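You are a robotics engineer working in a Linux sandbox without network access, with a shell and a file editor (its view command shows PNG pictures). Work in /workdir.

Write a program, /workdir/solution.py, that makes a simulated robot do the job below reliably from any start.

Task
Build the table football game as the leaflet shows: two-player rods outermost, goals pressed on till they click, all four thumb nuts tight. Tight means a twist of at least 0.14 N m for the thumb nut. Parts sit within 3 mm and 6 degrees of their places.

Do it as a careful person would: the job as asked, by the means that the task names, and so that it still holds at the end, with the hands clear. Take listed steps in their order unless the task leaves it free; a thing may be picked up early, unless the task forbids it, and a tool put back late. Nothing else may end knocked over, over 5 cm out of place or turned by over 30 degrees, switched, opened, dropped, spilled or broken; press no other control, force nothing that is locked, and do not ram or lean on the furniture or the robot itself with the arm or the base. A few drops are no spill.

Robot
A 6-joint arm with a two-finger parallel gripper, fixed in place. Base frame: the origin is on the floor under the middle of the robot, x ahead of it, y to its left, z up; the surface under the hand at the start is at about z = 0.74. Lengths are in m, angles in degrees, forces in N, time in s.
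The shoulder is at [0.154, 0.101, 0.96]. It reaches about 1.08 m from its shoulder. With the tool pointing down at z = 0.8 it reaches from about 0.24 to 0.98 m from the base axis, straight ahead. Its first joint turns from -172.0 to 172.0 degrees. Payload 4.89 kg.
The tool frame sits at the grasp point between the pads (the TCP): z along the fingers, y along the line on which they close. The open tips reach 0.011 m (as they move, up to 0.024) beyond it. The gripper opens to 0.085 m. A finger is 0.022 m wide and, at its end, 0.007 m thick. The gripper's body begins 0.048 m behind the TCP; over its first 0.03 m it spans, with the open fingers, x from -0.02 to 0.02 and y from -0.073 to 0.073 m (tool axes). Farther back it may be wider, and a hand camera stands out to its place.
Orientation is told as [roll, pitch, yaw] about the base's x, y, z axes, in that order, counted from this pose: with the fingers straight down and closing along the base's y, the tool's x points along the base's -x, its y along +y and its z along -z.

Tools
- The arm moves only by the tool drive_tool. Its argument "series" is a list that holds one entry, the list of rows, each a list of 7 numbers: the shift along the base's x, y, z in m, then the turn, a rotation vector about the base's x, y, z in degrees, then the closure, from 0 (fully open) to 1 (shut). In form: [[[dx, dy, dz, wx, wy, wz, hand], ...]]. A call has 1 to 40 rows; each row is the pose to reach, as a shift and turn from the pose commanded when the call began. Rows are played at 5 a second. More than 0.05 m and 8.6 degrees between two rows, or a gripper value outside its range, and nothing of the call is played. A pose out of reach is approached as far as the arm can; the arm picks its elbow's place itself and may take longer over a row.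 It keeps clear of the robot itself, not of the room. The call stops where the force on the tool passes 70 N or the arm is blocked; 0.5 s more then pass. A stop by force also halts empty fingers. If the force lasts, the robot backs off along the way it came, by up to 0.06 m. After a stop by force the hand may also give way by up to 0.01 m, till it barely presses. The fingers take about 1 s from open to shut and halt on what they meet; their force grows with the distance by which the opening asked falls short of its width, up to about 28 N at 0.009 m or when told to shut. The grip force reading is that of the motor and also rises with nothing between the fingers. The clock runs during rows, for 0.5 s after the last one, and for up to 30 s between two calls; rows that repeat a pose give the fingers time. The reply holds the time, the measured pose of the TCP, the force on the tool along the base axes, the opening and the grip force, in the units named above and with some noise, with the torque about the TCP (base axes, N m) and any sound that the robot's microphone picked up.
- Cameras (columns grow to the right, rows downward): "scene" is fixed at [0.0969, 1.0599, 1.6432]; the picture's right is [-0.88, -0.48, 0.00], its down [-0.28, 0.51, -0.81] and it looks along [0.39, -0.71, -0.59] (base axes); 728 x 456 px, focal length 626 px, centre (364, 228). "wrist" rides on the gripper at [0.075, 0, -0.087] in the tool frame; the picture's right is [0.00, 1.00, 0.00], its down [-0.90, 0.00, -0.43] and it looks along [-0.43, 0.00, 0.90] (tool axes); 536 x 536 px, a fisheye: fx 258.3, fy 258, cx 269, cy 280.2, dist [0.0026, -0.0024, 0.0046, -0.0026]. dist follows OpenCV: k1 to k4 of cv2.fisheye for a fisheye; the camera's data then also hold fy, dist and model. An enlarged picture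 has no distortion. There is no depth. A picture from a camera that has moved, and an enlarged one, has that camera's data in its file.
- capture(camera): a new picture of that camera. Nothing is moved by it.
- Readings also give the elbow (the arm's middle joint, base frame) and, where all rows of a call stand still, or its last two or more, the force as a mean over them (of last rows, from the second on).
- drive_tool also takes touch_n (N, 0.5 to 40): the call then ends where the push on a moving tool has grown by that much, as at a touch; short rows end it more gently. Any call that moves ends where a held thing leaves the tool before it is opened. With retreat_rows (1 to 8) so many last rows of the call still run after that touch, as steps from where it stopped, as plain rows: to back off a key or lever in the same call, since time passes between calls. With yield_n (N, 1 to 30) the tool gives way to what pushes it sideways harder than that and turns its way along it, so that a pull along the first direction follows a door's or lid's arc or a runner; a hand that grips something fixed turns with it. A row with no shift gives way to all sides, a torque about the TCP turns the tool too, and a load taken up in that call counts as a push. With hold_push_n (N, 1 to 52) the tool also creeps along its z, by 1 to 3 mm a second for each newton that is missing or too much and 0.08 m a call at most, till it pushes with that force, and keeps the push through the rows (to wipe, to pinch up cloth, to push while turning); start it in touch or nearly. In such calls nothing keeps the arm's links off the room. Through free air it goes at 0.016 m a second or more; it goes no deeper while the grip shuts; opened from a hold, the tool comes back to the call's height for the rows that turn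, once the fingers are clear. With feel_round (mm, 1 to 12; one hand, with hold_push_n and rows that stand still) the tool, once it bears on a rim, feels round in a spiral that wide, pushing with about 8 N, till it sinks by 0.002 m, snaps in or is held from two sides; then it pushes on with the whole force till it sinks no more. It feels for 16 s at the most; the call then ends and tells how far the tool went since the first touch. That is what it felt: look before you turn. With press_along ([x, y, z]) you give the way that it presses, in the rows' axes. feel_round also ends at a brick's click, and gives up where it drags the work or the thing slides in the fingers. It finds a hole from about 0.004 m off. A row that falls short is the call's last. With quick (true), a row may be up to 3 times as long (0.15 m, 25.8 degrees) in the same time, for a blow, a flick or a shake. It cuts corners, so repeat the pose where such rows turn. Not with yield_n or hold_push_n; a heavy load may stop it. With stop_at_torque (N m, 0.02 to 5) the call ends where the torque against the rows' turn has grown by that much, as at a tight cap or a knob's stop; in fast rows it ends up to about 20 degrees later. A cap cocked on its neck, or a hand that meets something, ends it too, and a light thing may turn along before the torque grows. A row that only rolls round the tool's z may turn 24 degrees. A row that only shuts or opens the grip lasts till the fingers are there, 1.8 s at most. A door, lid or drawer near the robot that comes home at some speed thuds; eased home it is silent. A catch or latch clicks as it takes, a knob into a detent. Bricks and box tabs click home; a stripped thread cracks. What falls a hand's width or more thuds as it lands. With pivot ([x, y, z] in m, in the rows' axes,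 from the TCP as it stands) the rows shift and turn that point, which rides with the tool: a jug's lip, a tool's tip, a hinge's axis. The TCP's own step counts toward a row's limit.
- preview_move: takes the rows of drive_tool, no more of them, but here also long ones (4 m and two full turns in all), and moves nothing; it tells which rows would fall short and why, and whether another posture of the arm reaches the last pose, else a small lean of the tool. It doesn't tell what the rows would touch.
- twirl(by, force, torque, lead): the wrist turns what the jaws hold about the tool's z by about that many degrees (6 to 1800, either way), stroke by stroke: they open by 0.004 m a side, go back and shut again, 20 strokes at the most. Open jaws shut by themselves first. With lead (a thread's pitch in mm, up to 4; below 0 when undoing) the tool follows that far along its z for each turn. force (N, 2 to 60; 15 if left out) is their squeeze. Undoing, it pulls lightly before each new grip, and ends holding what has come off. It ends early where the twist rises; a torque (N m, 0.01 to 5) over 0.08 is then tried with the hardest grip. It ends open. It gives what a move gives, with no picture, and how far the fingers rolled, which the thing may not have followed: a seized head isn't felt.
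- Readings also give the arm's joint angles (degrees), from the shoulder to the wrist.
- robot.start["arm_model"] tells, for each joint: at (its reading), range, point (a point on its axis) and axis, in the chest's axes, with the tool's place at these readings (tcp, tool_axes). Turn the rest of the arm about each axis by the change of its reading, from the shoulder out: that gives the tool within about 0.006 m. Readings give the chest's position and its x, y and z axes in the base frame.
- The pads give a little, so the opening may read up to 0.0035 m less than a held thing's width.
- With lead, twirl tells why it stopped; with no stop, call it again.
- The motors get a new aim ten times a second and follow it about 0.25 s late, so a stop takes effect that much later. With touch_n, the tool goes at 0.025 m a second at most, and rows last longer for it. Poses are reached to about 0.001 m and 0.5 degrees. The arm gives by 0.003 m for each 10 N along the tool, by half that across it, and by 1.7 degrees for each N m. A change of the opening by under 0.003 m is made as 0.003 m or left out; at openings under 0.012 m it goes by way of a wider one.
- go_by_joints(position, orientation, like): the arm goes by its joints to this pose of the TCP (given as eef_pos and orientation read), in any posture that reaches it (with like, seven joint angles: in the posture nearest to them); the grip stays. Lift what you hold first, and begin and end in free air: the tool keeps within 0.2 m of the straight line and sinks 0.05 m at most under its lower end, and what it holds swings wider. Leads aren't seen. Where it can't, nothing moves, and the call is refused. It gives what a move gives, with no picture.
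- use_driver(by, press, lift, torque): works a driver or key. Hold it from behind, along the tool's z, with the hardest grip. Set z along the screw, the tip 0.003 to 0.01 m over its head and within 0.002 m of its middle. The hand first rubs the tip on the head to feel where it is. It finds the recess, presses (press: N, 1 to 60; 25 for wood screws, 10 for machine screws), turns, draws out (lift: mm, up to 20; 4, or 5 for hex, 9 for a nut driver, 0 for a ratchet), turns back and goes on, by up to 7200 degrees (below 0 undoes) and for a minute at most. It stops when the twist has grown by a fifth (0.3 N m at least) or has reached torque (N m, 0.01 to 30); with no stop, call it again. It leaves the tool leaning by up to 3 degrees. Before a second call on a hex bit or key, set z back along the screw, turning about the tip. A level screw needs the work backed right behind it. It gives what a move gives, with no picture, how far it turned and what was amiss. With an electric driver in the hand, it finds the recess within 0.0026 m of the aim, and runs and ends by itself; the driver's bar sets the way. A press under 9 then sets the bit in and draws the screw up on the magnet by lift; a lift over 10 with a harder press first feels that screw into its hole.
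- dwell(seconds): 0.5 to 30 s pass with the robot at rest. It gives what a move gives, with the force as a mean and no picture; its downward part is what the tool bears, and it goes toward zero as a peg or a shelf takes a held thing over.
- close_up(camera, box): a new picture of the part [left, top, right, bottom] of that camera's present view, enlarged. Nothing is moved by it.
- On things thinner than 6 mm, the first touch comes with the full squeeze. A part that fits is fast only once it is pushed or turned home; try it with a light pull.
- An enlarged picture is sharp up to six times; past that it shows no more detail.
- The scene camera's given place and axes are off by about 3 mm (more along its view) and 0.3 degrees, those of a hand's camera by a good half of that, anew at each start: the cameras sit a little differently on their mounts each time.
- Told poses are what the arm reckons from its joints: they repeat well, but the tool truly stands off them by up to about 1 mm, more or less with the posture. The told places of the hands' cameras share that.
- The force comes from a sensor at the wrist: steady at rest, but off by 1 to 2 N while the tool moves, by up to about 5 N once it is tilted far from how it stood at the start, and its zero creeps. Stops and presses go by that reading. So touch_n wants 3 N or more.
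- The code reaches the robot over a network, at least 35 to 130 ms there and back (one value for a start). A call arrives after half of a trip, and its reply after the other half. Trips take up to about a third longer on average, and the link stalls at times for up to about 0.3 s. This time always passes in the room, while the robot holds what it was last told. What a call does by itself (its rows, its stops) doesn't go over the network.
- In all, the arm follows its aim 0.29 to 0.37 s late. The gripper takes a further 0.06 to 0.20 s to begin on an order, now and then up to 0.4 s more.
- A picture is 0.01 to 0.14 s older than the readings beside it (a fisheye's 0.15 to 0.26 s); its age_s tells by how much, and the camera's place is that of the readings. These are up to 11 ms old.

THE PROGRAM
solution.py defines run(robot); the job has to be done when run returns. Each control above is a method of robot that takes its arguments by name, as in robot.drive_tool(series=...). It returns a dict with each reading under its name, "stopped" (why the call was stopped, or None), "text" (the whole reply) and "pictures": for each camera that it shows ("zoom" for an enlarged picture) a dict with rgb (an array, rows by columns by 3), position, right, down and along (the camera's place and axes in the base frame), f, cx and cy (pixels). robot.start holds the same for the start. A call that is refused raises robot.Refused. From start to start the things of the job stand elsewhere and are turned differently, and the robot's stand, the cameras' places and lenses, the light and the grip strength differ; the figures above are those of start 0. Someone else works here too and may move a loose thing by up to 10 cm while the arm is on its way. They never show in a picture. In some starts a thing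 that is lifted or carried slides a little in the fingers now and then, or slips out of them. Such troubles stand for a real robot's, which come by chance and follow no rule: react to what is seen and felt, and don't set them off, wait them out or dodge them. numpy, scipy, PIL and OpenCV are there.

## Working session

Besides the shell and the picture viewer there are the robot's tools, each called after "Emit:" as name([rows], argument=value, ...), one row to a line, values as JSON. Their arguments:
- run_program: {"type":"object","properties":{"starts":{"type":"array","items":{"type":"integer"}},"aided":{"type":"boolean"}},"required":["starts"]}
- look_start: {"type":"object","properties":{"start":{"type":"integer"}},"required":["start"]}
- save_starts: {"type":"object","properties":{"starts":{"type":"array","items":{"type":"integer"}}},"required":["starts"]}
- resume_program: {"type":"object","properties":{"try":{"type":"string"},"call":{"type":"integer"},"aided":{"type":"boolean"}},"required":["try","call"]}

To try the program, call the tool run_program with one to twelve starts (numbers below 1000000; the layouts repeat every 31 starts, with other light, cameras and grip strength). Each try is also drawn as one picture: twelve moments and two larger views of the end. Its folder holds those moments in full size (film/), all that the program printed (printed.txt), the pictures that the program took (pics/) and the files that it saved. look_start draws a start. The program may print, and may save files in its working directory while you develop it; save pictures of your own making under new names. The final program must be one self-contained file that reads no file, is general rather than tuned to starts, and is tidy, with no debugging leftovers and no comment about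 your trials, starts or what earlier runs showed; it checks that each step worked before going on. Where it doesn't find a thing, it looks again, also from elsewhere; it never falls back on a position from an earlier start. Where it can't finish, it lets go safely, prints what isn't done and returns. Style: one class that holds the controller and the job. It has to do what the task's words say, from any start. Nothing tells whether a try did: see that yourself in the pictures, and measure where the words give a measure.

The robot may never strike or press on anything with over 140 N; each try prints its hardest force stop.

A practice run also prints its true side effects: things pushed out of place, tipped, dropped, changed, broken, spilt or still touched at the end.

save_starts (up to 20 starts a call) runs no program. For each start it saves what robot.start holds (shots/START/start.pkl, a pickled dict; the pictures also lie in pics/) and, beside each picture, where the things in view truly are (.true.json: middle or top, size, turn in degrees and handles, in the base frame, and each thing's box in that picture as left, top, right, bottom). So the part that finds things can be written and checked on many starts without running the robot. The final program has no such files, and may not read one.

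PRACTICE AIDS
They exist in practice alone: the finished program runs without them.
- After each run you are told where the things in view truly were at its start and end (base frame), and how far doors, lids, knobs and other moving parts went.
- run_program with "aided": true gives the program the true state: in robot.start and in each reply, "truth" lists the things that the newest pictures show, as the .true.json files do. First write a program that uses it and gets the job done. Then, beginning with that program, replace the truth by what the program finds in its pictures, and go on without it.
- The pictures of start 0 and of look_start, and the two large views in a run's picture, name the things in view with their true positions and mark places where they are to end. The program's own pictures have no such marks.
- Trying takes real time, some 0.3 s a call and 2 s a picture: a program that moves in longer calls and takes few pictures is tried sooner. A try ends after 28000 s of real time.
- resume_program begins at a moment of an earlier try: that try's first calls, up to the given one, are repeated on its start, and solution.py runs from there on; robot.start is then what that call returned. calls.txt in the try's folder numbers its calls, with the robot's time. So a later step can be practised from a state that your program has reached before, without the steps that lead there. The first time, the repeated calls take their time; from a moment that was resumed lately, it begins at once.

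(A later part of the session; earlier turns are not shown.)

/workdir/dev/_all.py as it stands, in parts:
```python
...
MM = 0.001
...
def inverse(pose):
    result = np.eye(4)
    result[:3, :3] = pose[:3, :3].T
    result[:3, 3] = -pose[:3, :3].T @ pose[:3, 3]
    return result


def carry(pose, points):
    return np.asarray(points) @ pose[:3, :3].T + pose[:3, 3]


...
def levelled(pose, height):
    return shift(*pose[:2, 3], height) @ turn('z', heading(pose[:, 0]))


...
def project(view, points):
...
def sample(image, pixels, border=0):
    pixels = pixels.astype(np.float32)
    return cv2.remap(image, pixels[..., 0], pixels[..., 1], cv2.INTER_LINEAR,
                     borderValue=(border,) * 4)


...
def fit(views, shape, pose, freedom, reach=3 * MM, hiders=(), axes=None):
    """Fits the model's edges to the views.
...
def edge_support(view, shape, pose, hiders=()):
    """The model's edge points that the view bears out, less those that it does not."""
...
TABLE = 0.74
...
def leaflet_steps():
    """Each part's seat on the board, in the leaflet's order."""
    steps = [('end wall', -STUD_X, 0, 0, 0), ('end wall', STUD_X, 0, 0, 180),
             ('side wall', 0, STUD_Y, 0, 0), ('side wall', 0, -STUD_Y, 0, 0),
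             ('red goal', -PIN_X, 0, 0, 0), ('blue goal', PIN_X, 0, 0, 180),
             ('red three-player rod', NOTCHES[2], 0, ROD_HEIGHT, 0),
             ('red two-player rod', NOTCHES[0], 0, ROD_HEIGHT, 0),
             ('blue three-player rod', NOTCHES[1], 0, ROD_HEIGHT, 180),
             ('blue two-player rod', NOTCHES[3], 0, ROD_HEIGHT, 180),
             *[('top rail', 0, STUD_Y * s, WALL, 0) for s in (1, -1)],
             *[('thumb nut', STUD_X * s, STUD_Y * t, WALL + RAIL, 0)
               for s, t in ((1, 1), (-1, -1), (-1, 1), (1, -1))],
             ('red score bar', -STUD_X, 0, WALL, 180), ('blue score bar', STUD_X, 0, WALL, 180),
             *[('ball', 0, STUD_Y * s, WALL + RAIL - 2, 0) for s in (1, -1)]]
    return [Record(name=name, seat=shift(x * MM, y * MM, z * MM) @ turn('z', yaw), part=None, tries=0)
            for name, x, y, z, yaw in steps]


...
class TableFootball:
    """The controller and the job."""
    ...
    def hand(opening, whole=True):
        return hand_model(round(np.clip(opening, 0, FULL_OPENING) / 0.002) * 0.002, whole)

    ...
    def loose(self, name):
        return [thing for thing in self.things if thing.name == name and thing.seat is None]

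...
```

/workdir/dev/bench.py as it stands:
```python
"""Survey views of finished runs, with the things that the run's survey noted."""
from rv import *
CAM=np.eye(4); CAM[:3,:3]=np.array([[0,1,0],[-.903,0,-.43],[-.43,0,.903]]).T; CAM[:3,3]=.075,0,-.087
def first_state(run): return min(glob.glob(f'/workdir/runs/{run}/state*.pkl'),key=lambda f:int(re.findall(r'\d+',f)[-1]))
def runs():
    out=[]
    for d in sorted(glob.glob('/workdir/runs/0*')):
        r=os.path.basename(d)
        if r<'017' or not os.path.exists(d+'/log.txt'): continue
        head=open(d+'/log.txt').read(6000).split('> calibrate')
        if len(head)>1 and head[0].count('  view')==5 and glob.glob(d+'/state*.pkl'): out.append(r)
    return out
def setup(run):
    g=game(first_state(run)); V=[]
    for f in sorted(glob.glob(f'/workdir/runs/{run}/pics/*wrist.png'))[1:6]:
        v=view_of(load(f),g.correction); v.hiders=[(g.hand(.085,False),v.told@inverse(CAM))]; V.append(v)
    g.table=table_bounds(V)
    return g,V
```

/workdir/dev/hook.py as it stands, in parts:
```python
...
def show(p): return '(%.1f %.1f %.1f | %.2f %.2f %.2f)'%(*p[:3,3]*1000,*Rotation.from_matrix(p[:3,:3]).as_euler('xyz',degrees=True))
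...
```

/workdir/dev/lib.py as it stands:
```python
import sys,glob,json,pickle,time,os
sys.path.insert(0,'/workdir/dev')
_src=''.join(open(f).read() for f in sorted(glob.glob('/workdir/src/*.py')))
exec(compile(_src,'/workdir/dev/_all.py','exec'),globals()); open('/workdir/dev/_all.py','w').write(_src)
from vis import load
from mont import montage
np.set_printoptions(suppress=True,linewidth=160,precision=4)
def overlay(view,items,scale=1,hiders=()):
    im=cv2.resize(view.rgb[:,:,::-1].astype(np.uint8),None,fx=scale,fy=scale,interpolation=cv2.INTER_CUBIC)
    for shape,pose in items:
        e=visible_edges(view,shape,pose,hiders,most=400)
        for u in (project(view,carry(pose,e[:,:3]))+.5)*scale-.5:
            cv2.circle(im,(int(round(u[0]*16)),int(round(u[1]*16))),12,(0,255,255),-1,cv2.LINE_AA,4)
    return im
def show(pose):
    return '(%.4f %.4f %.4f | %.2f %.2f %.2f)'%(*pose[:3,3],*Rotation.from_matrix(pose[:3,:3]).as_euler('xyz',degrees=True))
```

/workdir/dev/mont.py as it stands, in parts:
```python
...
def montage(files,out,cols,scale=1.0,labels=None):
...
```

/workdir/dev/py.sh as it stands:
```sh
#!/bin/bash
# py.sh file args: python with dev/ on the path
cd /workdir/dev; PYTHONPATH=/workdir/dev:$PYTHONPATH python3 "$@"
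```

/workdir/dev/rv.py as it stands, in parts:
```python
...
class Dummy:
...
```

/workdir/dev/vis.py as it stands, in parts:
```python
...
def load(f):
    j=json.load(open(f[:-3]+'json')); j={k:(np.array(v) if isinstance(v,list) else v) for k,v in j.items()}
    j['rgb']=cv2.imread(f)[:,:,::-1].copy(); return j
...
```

View /workdir/dev/m.png

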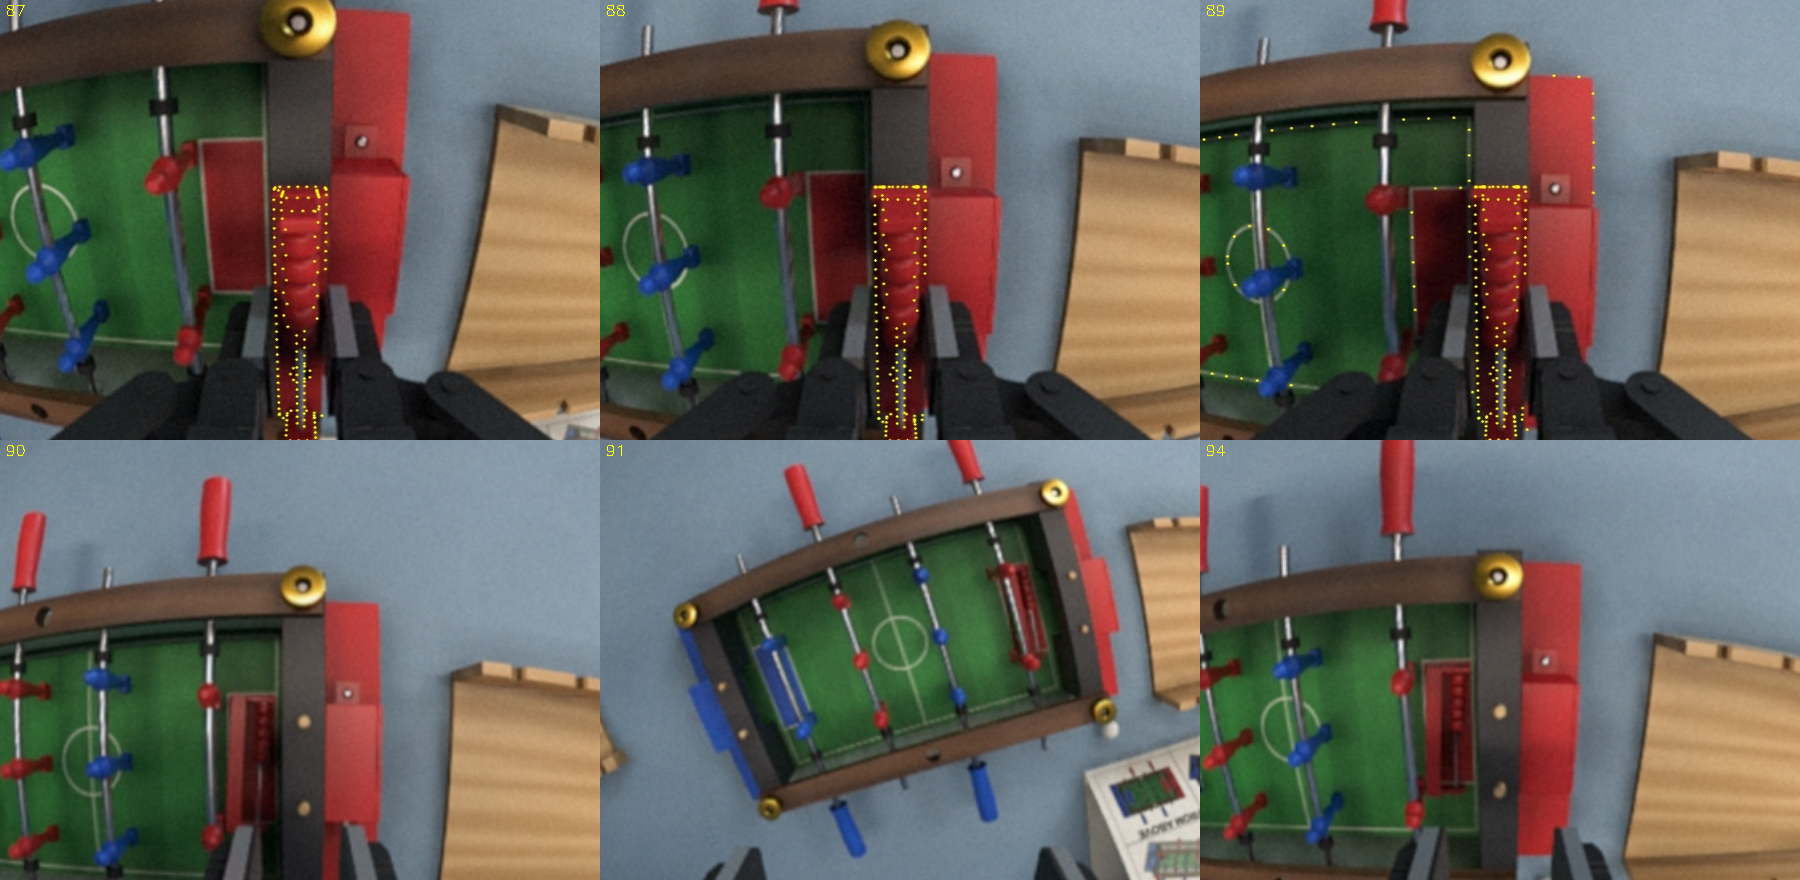

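```bash
cd /workdir && cat dev/inhand.py | head -40; cat > /tmp/h.py <<'EOF'
from rv import *
g=TableFootball(Dummy())
def get(f):
    d=pickle.load(open(f,'rb')); v=Record(**d['view'],maps={}); v.rgb=v.rgb.astype(np.float32); v.hiders=[(g.hand(d['width'],False),d['tool'])]; return d,v
ims=[]
fs=['/workdir/runs/025_start68/load087.pkl']+[f for r in ('025_start67','025_start66') for f in sorted(glob.glob(f'/workdir/runs/{r}/load*.pkl')) if pickle.load(open(f,'rb'))['name']=='red score bar']
for f in fs:
    d,v=get(f); shape=g.kinds[d['name']].shape; e=d['tool']@d['held']
    p,sh,n=fit([v],shape,e,(2,.8,.3,.2,.2,.2) if 0 else (2, 0.8, 1.5, .3, 1.5, 0.3),2*MM,axes=d['tool'])
    print(f,show(inverse(d['tool'])@p),sh,n,edge_support(v,shape,p))
    im=overlay(v,[],5)[1080:2100,1180:1520]; ims.append(np.clip((im/255.)**.7*255,0,255).astype(np.uint8))
    ims.append(overlay(v,[(shape,e)],5)[1080:2100,1180:1520])
montage(ims,'/workdir/dev/m.png',6,.85)
EOF
dev/py.sh /tmp/h.py
```

```text
"""Replays measure_load on all saved in-hand views."""
from rv import *
g=TableFootball(Dummy()); rows=[]
for f in sorted(glob.glob('/workdir/runs/01[89]_*/load*.pkl')+glob.glob('/workdir/runs/02*/load*.pkl')):
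    d=pickle.load(open(f,'rb'))
    if len(sys.argv)>1 and not any(a in d['name'] for a in sys.argv[1:]): continue
    v=Record(**d['view'],maps={},hiders=[(g.hand(d['width'],False),d['tool'])]); v.rgb=np.float32(v.rgb)
    g.load=Record(name=d['name'],shape=g.kinds[d['name']].shape,pose=None); g.held=d['held']; g.tool=lambda:d['tool']; msg=''
    try: g.measure_load(v)
    except Trouble as t: msg=str(t)
    s=(g.held-d['held'])[:3,3]*1000; r=np.degrees(motion_of(g.held@inverse(d['held']))[3:])
    sup=edge_support(v,g.load.shape,d['tool']@g.held)/max(1,len(visible_edges(v,g.load.shape,d['tool']@g.held,most=5000)))
    rows.append((d['name'].split()[-1],*s,*r,sup))
    if msg or s[2]<-2.5 or abs(s[1])>1.5 or sup<0.1: print(f[14:-4],d['name'],s.round(1),r.round(1),'%.2f'%sup,msg)
for k in sorted({r[0] for r in rows}):
    a=np.array([r[1:] for r in rows if r[0]==k]); print(k,len(a),'med',np.median(a,0).round(1),'p90',np.percentile(np.abs(a),90,axis=0).round(1))
/workdir/runs/025_start68/load087.pkl (-0.0014 -0.0005 0.0259 | 179.80 -0.10 89.65) 0.38079470198675497 302 -83.68647
/workdir/runs/025_start67/load088.pkl (-0.0000 0.0000 0.0259 | 179.71 -0.16 89.66) 0.8 300 168.45406
/workdir/runs/025_start66/load079.pkl (-0.0004 -0.0002 0.0263 | 179.38 -0.07 90.02) 0.7006578947368421 304 76.06917
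```

View /workdir/dev/m.png

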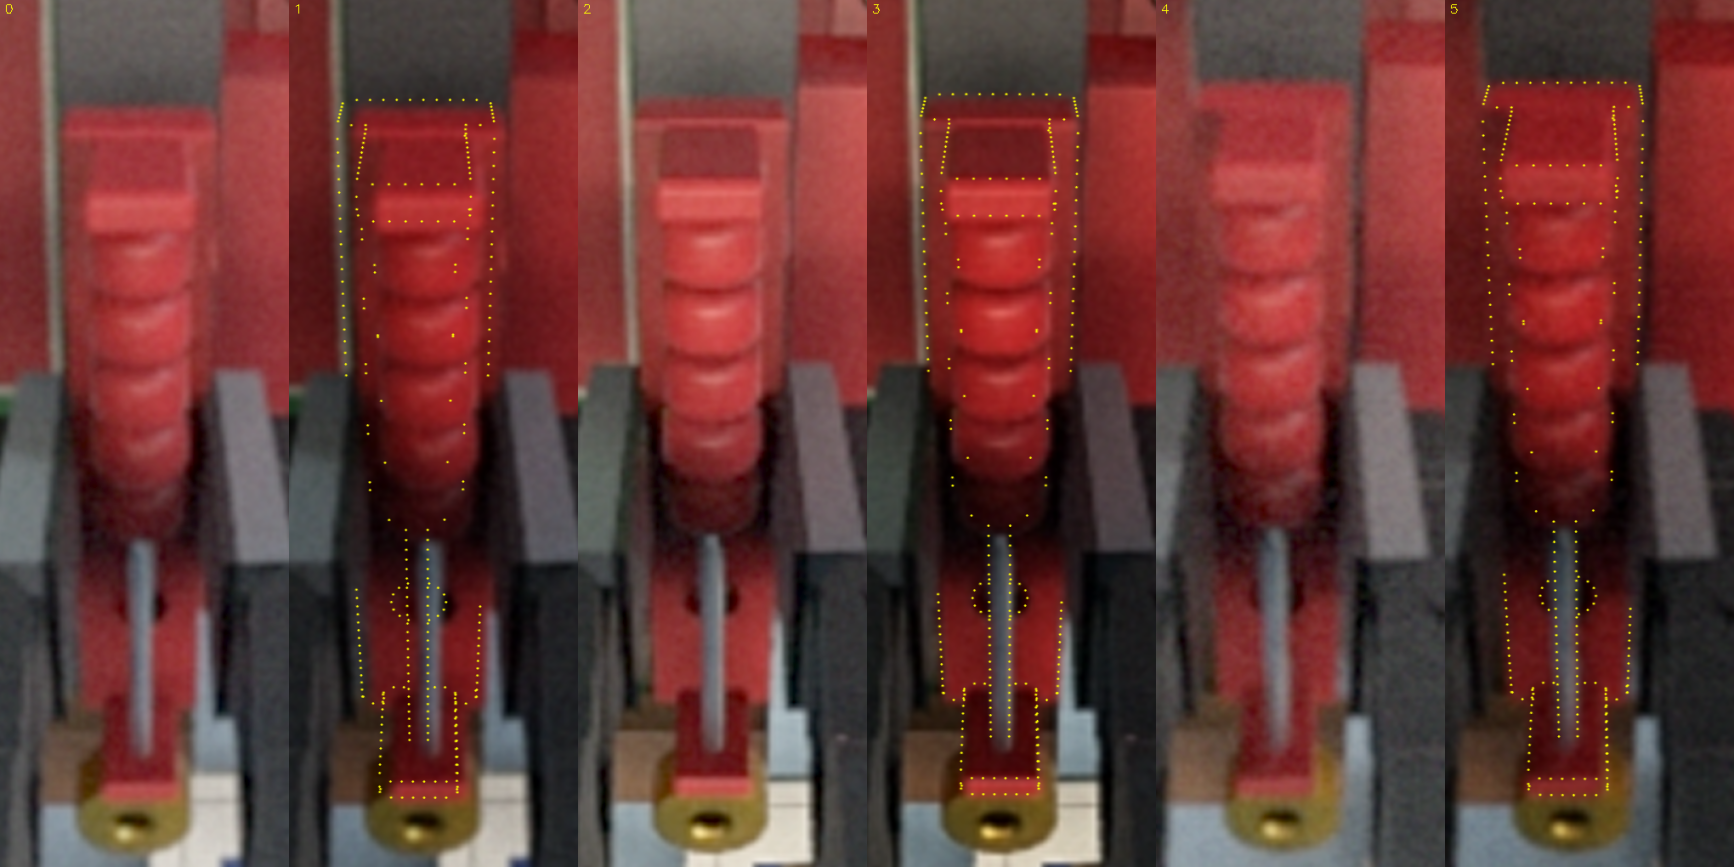

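```bash
cd /workdir && for r in runs/025_*; do echo -n "$(basename $r | cut -c5-) $(grep correction $r/log.txt | sed 's/.*(\(.*\)).*/\1/'): "; grep "held (" $r/log.txt | awk '{for(i=1;i<=NF;i++){if($i=="slid")y=$(i+2); if($i=="share")s=$(i+1)} printf "%s/%d ", y, s*10}'; echo; done
```

```text
start45 -0.0 -1.4 0.1 | -0.02 -0.21 -0.08: 0.5/9 0.2/9 0.5/8 0.6/9 -0.4/9 -0.4/9 0.4/8 0.1/8 0.4/8 -0.3/8 0.7/9 0.4/9 -0.5/8 -0.4/9 -0.3/8 -0.3/8 0.4/7 -0.3/6 0.6/8 0.7/7 
start48 0.2 2.1 -1.2 | 0.02 -0.12 -0.06: -0.3/9 -0.5/9 0.6/9 0.3/9 0.8/9 0.8/9 1.1/6 -0.8/8 1.0/7 0.5/7 0.3/9 0.6/9 0.1/7 -0.0/8 0.4/8 -0.1/7 -0.5/8 1.0/7 -0.2/9 -0.2/7 
start49 0.8 0.8 0.3 | -0.10 0.01 -0.01: -0.2/9 -0.1/9 0.0/9 0.0/8 0.5/9 0.1/8 -0.2/8 -0.3/9 0.4/8 0.4/8 0.3/9 -0.3/9 0.8/8 0.5/8 0.7/7 0.3/7 -0.1/8 0.0/7 -0.3/8 -0.1/6 
start50 2.6 0.9 -1.0 | 0.04 -0.05 -0.05: 0.3/9 0.0/8 1.8/9 1.7/9 -0.7/8 -0.5/8 0.3/8 0.6/8 0.0/7 0.0/7 1.0/9 1.2/9 -0.5/7 -0.7/9 -0.3/8 -0.6/7 0.7/8 0.1/7 0.3/7 1.2/8 0.6/6 
start62 -0.3 -1.2 0.3 | 0.02 -0.06 -0.02: -0.0/8 -0.2/9 0.1/9 -0.1/9 -0.1/8 -0.3/9 -0.3/9 0.1/8 0.0/9 -0.3/9 0.5/8 0.7/8 -0.1/9 -0.3/9 0.7/7 0.6/9 1.0/7 0.8/7 -0.0/7 0.6/7 -0.2/8 -0.3/9 
start63 -0.8 0.8 2.7 | 0.02 -0.12 -0.04: -0.2/8 -0.3/9 -0.1/9 0.3/9 0.4/8 -0.2/8 -0.4/9 -0.4/9 0.7/8 1.2/8 0.3/8 -0.2/9 0.6/7 0.5/8 1.1/7 0.8/6 -0.1/7 -0.8/8 -0.4/7 -0.4/9 
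start64 -0.7 -0.7 -1.1 | 0.09 -0.09 -0.02: 1.0/8 -0.6/8 -0.2/8 0.0/9 0.8/9 0.3/9 1.0/8 1.1/8 -0.4/8 0.9/8 -0.0/9 0.1/9 0.6/8 -0.4/9 -0.1/9 
start65 1.7 0.3 1.1 | 0.01 -0.01 -0.02: 0.4/9 0.1/9 0.1/9 -0.1/9 0.8/9 0.3/9 0.1/9 0.0/9 0.4/8 0.7/8 -0.3/8 -0.5/9 0.6/8 0.8/8 0.9/7 0.9/6 0.2/8 -0.0/8 -0.3/8 -0.5/7 
start66 2.5 0.7 -0.2 | -0.06 -0.01 -0.04: -0.1/8 -0.1/9 0.7/9 0.7/8 0.3/8 -0.7/8 0.6/9 -0.1/8 -0.1/8 0.3/7 0.5/8 0.7/8 0.8/8 -0.4/7 0.0/9 -0.2/7 -0.5/5 -0.2/7 -0.0/7 0.2/8 0.5/6 
start67 0.8 0.5 -2.4 | -0.23 0.12 0.04: -0.4/8 0.7/8 -0.3/9 -0.3/8 -0.4/8 0.7/9 0.1/9 -0.2/8 0.2/8 0.9/8 0.6/9 -0.3/9 -0.5/9 1.1/6 1.0/8 0.6/8 1.0/7 0.0/8 -0.3/8 -0.2/7 -0.6/8 
start68 0.3 0.2 -2.9 | -0.02 0.03 0.01: 0.9/8 0.8/8 0.5/9 -0.2/8 0.3/9 0.1/8 0.3/9 0.0/8 0.3/9 -0.7/8 1.1/8 -0.4/7 -0.7/8 0.5/9 0.0/9 -0.5/8 -0.6/9 -0.4/8 -0.0/7 1.4/5 -0.2/6 -0.2/5 
start69 -0.1 -0.7 -2.7 | 0.03 -0.13 -0.05: 0.2/8 0.5/9 0.3/7 0.6/9 -0.2/9 -0.6/9 0.3/8 0.6/9 0.4/8 0.2/8 0.6/9 0.5/9 -0.2/7 -0.2/9 -0.5/8 -0.3/7 0.2/7 0.1/7 0.7/7 0.4/5 
```

```bash
cd /workdir && for r in runs/019_* runs/02*; do grep -A1 -E "TROUBLE it has slid|TROUBLE it is not seen in" $r/log.txt | grep held | sed "s|^|$(basename $r) |; s/held (.*) //"; done | awk '{print $1,$3,$5,"slid",$7,$8,$9,"|",$11,$12,$13}' | column -t
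```

```text
bash: column: command not found
```

```bash
cd /workdir && for r in runs/019_* runs/02*; do awk -v r=$(basename $r) '/^> do_step/{s=$3$4$5} /TROUBLE it has slid|TROUBLE it is not seen in/{getline; sub(/.*share/,""); print r,s,$0}' $r/log.txt; done | sed 's/_start/ /; s/ n [0-9]* slid//; s/-player//' | sort -k3,3 | cut -c1-90
```

```text
021 34 bluegoal  0.91 1.5 1.0 2.2 | 0.1 4.2 -0.1
024 43 bluegoal  0.97 1.5 0.2 2.8 | -0.1 3.8 0.1
025 67 bluegoal  0.90 -1.1 0.7 4.0 | -0.1 1.9 -0.1
025 50 bluescorebar  0.79 -4.1 0.1 0.2 | 0.0 -0.4 0.0
021 15 endwall  0.91 -0.1 0.6 5.1 | -0.1 -0.0 0.0
021 34 endwall  0.89 0.7 0.6 4.5 | 0.2 -1.2 -0.0
025 62 endwall  0.92 1.0 0.1 5.4 | 0.0 0.1 -0.0
020 14 redgoal  0.92 2.5 1.0 7.2 | -0.0 7.4 0.2
020 16 redgoal  0.93 0.5 -0.2 3.3 | -0.0 4.0 0.1
021 33 redgoal  0.82 -2.4 -0.4 -0.0 | 0.0 -3.0 -0.0
024 43 redgoal  0.90 0.1 0.7 4.2 | -0.0 2.6 0.1
019 16 redscorebar  0.60 -0.5 1.1 -3.9 | -0.0 0.7 -0.3
025 68 redscorebar  0.51 -4.5 1.4 5.6 | 0.1 -10.6 -0.1
025 68 redscorebar  0.60 -0.4 -0.2 1.3 | 0.1 -6.3 0.1
020 14 sidewall  0.95 0.2 -0.4 6.8 | 0.0 -0.4 0.1
021 19 sidewall  0.94 -0.6 -0.3 6.1 | -0.0 -0.3 -0.3
021 31 sidewall  0.88 -2.7 1.1 4.1 | 0.1 0.7 0.2
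025 66 sidewall  0.85 -0.9 0.7 5.6 | 0.1 -0.5 -0.0
025 68 sidewall  0.90 0.6 0.5 4.9 | 0.0 0.0 -0.0
025 68 sidewall  0.91 0.2 0.3 6.2 | 0.0 0.2 0.1
```

```bash
cd /workdir && cat > /tmp/g2.py <<'EOF'
import pickle,numpy as np,collections
out=pickle.load(open('/tmp/cands.pkl','rb'))
for name in ('ball','thumb nut'):
  for w,ws,we in ((0,1,.4),(.5,1,.4),(1,1,.4),(.5,.5,.4),(1,.5,.4),(.5,.5,.8),(1,.5,.8),(.7,1,.8)):
    gaps=[]
    for run,_,rs in out:
        rows=[c for c in rs if c['name']==name]
        m=lambda c:c['likes'][c['view']]+ws*c['share']+we*max(l for i,l in enumerate(c['likes']) if i!=c['view'])-.3*c['clash']-w*c['ring']
        t=min(max([m(c) for c in rows if c['d']<.008 and c['which']==k]) for k in range(rows[0]['count']))
        f=max([(m(c),tuple(c['pose'][:2,3].round(2).tolist())) for c in rows if c['d']>.02]+[(0,0)])
        gaps.append((round(float(t-f[0]),2),run[4:],f[1]))
    gaps.sort(); print(name,w,ws,we,sum(g[0]<0 for g in gaps),gaps[:5])
EOF
python3 /tmp/g2.py
```

```text
ball 0 1 0.4 8 [(-0.17, 'start14', (0.54, -0.72)), (-0.17, 'start37', (0.62, 0.74)), (-0.11, 'start19', (0.99, 0.5)), (-0.09, 'start69', (1.01, 0.41)), (-0.07, 'start36', (0.62, 0.65))]
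ball 0.5 1 0.4 5 [(-0.16, 'start49', (0.63, -0.33)), (-0.15, 'start37', (0.62, 0.74)), (-0.11, 'start14', (0.54, -0.72)), (-0.05, 'start19', (0.99, 0.5)), (-0.04, 'start69', (1.01, 0.41))]
ball 1 1 0.4 3 [(-0.31, 'start49', (0.63, -0.33)), (-0.15, 'start37', (1.02, 0.5)), (-0.05, 'start14', (0.54, -0.72)), (0.01, 'start19', (0.99, 0.5)), (0.02, 'start69', (1.01, 0.41))]
ball 0.5 0.5 0.4 3 [(-0.08, 'start14', (0.54, -0.72)), (-0.03, 'start37', (0.62, 0.74)), (-0.02, 'start64', (0.67, 0.61)), (0.03, 'start19', (0.99, 0.5)), (0.03, 'start49', (0.63, -0.33))]
ball 1 0.5 0.4 4 [(-0.12, 'start37', (0.58, 0.65)), (-0.12, 'start49', (0.63, -0.33)), (-0.07, 'start64', (0.67, 0.61)), (-0.02, 'start14', (0.54, -0.72)), (0.09, 'start19', (0.99, 0.5))]
ball 0.5 0.5 0.8 1 [(-0.08, 'start14', (0.54, -0.72)), (0.02, 'start36', (0.62, 0.65)), (0.03, 'start19', (0.99, 0.5)), (0.03, 'start37', (0.62, 0.74)), (0.04, 'start64', (0.67, 0.61))]
ball 1 0.5 0.8 2 [(-0.06, 'start37', (0.58, 0.65)), (-0.02, 'start14', (0.54, -0.72)), (0.01, 'start64', (0.67, 0.61)), (0.02, 'start49', (0.63, -0.33)), (0.09, 'start19', (0.99, 0.5))]
ball 0.7 1 0.8 4 [(-0.09, 'start37', (0.62, 0.74)), (-0.08, 'start14', (0.54, -0.72)), (-0.07, 'start49', (0.63, -0.33)), (-0.03, 'start19', (0.99, 0.5)), (0.05, 'start36', (0.62, 0.65))]
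thumb nut 0 1 0.4 0 [(0.46, 'start11', (0.76, 0.6)), (0.47, 'start40', (0.81, 0.63)), (0.48, 'start9', (0.81, 0.64)), (0.49, 'start9', (0.8, 0.64)), (0.52, 'start3', (0.71, 0.6))]
thumb nut 0.5 1 0.4 0 [(0.78, 'start11', (0.76, 0.6)), (0.84, 'start17', (0.78, 0.68)), (0.85, 'start65', (0.75, 0.56)), (0.86, 'start11', (0.81, 0.59)), (0.87, 'start11', (0.81, 0.59))]
thumb nut 1 1 0.4 0 [(1.08, 'start65', (0.75, 0.56)), (1.1, 'start11', (0.76, 0.6)), (1.11, 'start11', (0.79, 0.53)), (1.11, 'start17', (0.78, 0.68)), (1.11, 'start33', (0.85, 0.63))]
thumb nut 0.5 0.5 0.4 0 [(0.69, 'start11', (0.81, 0.59)), (0.7, 'start11', (0.76, 0.6)), (0.7, 'start11', (0.81, 0.59)), (0.72, 'start34', (0.77, 0.59)), (0.73, 'start11', (0.81, 0.59))]
thumb nut 1 0.5 0.4 0 [(0.98, 'start34', (0.77, 0.59)), (0.98, 'start65', (0.75, 0.56)), (0.99, 'start11', (0.81, 0.59)), (0.99, 'start11', (0.81, 0.59)), (0.99, 'start33', (0.85, 0.63))]
thumb nut 0.5 0.5 0.8 0 [(0.65, 'start34', (0.77, 0.59)), (0.66, 'start65', (0.71, 0.6)), (0.7, 'start3', (0.71, 0.6)), (0.71, 'start11', (0.81, 0.59)), (0.72, 'start14', (0.51, -0.73))]
thumb nut 1 0.5 0.8 0 [(0.91, 'start34', (0.77, 0.59)), (0.98, 'start65', (0.71, 0.6)), (1.01, 'start11', (0.81, 0.59)), (1.02, 'start17', (0.78, 0.68)), (1.02, 'start33', (0.85, 0.63))]
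thumb nut 0.7 1 0.8 0 [(0.93, 'start34', (0.77, 0.59)), (0.95, 'start17', (0.78, 0.68)), (0.95, 'start65', (0.71, 0.6)), (0.97, 'start11', (0.76, 0.6)), (1.0, 'start3', (0.71, 0.6))]
```

```bash
cd /workdir && cat > /tmp/i.py <<'EOF'
from bench import *
out=pickle.load(open('/tmp/cands.pkl','rb'))
rows=[c for _,_,rs in out for c in rs if c['name']=='ball' and c['d']>.02]
m=lambda c:c['likes'][c['view']]+c['share']+.4*max(l for i,l in enumerate(c['likes']) if i!=c['view'])-.3*c['clash']
ims=[];labels=[];seen=[]
for c in sorted(rows,key=lambda c:-m(c)):
    k=tuple(c['pose'][:2,3].round(2))
    if k in seen: continue
    seen.append(k)
    g,V=setup(c['run']); v=V[c['view']]; u=project(v,carry(c['pose'],g.kinds['ball'].shape.middle)[None])[0]
    im=overlay(v,[(g.kinds['ball'].shape,c['pose'])]+[(t.shape,t.pose) for t in g.loose('leaflet')],3); x,y=(u*3).astype(int)
    ims.append(cv2.getRectSubPix(im,(270,270),(float(x),float(y)))); labels.append('%s %s %.2f'%(c['run'][9:],np.array(k),m(c)))
    if len(ims)==18: break
montage(ims,'/workdir/dev/m.png',6,labels=labels)
EOF
dev/py.sh /tmp/i.py
```

```text
(no output)
```

View /workdir/dev/m.png

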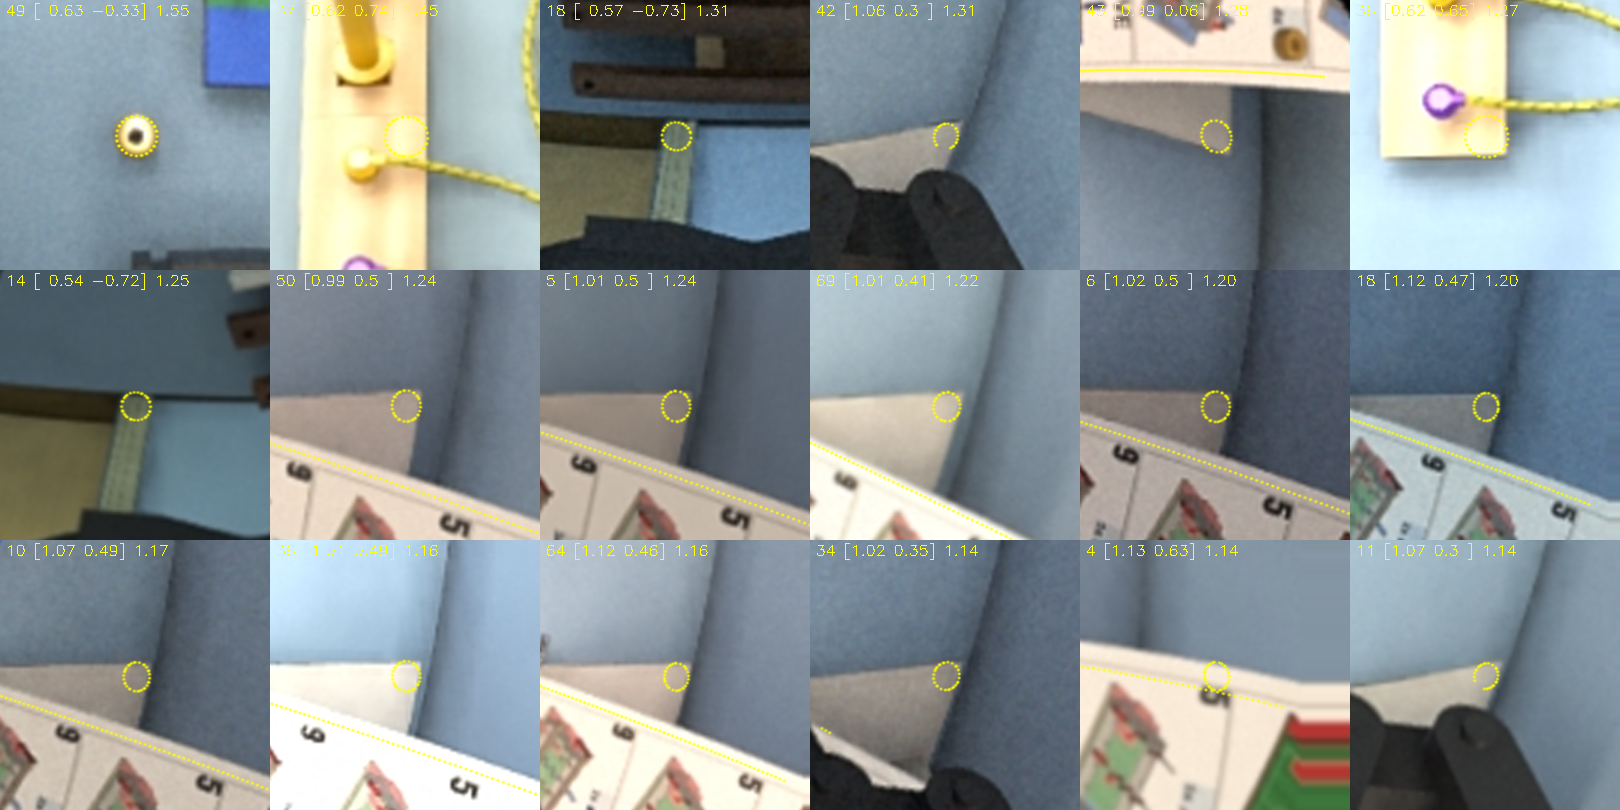

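```bash
cd /workdir && cat > /tmp/j.py <<'EOF'
from bench import *
ims=[]
for r in ('025_start50','025_start64','025_start69','025_start67'):
    g,V=setup(r); L=g.loose('leaflet')[0].pose
    for v,y0 in ((min(V,key=lambda v:abs(v.pose[1,3]-L[1,3]-.4)),.2),(min(V,key=lambda v:abs(v.pose[1,3]-L[1,3]+.4)),-.2)):
        xs,ys=np.meshgrid(np.arange(-.04,.28,.001),np.arange(.09,-.06,-.001)+y0 if y0>0 else np.arange(.06,-.09,-.001)+y0)
        P=carry(levelled(L,TABLE),np.dstack([xs,ys,0*xs]))
        im=sample(v.rgb,project(v,P))[:,:,::-1]; im=np.clip(im*170/np.percentile(im,60),0,255).astype(np.uint8); im=cv2.resize(im,None,fx=2,fy=2)
        for x in range(0,280,50): cv2.line(im,((x+40)*2,0),((x+40)*2,40),(0,255,255),1); cv2.line(im,((x+40)*2,260),((x+40)*2,300),(0,255,255),1)
        ims.append(im)
    print(r,show(L),g.back)
montage(ims,'/workdir/dev/m.png',2)
EOF
dev/py.sh /tmp/j.py
```

```text
025_start50 (0.8332 0.2801 0.7421 | 0.07 -0.05 2.98) 1.0188885691443934
025_start64 (0.9498 0.2515 0.7392 | 0.00 -0.02 -0.65) 1.1151323211867779
025_start69 (0.8321 0.2079 0.7400 | -0.05 -0.01 -1.22) 1.031729076124468
025_start67 (0.8478 0.2841 0.7417 | 0.08 -0.04 1.43) 1.0159007590911118
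```

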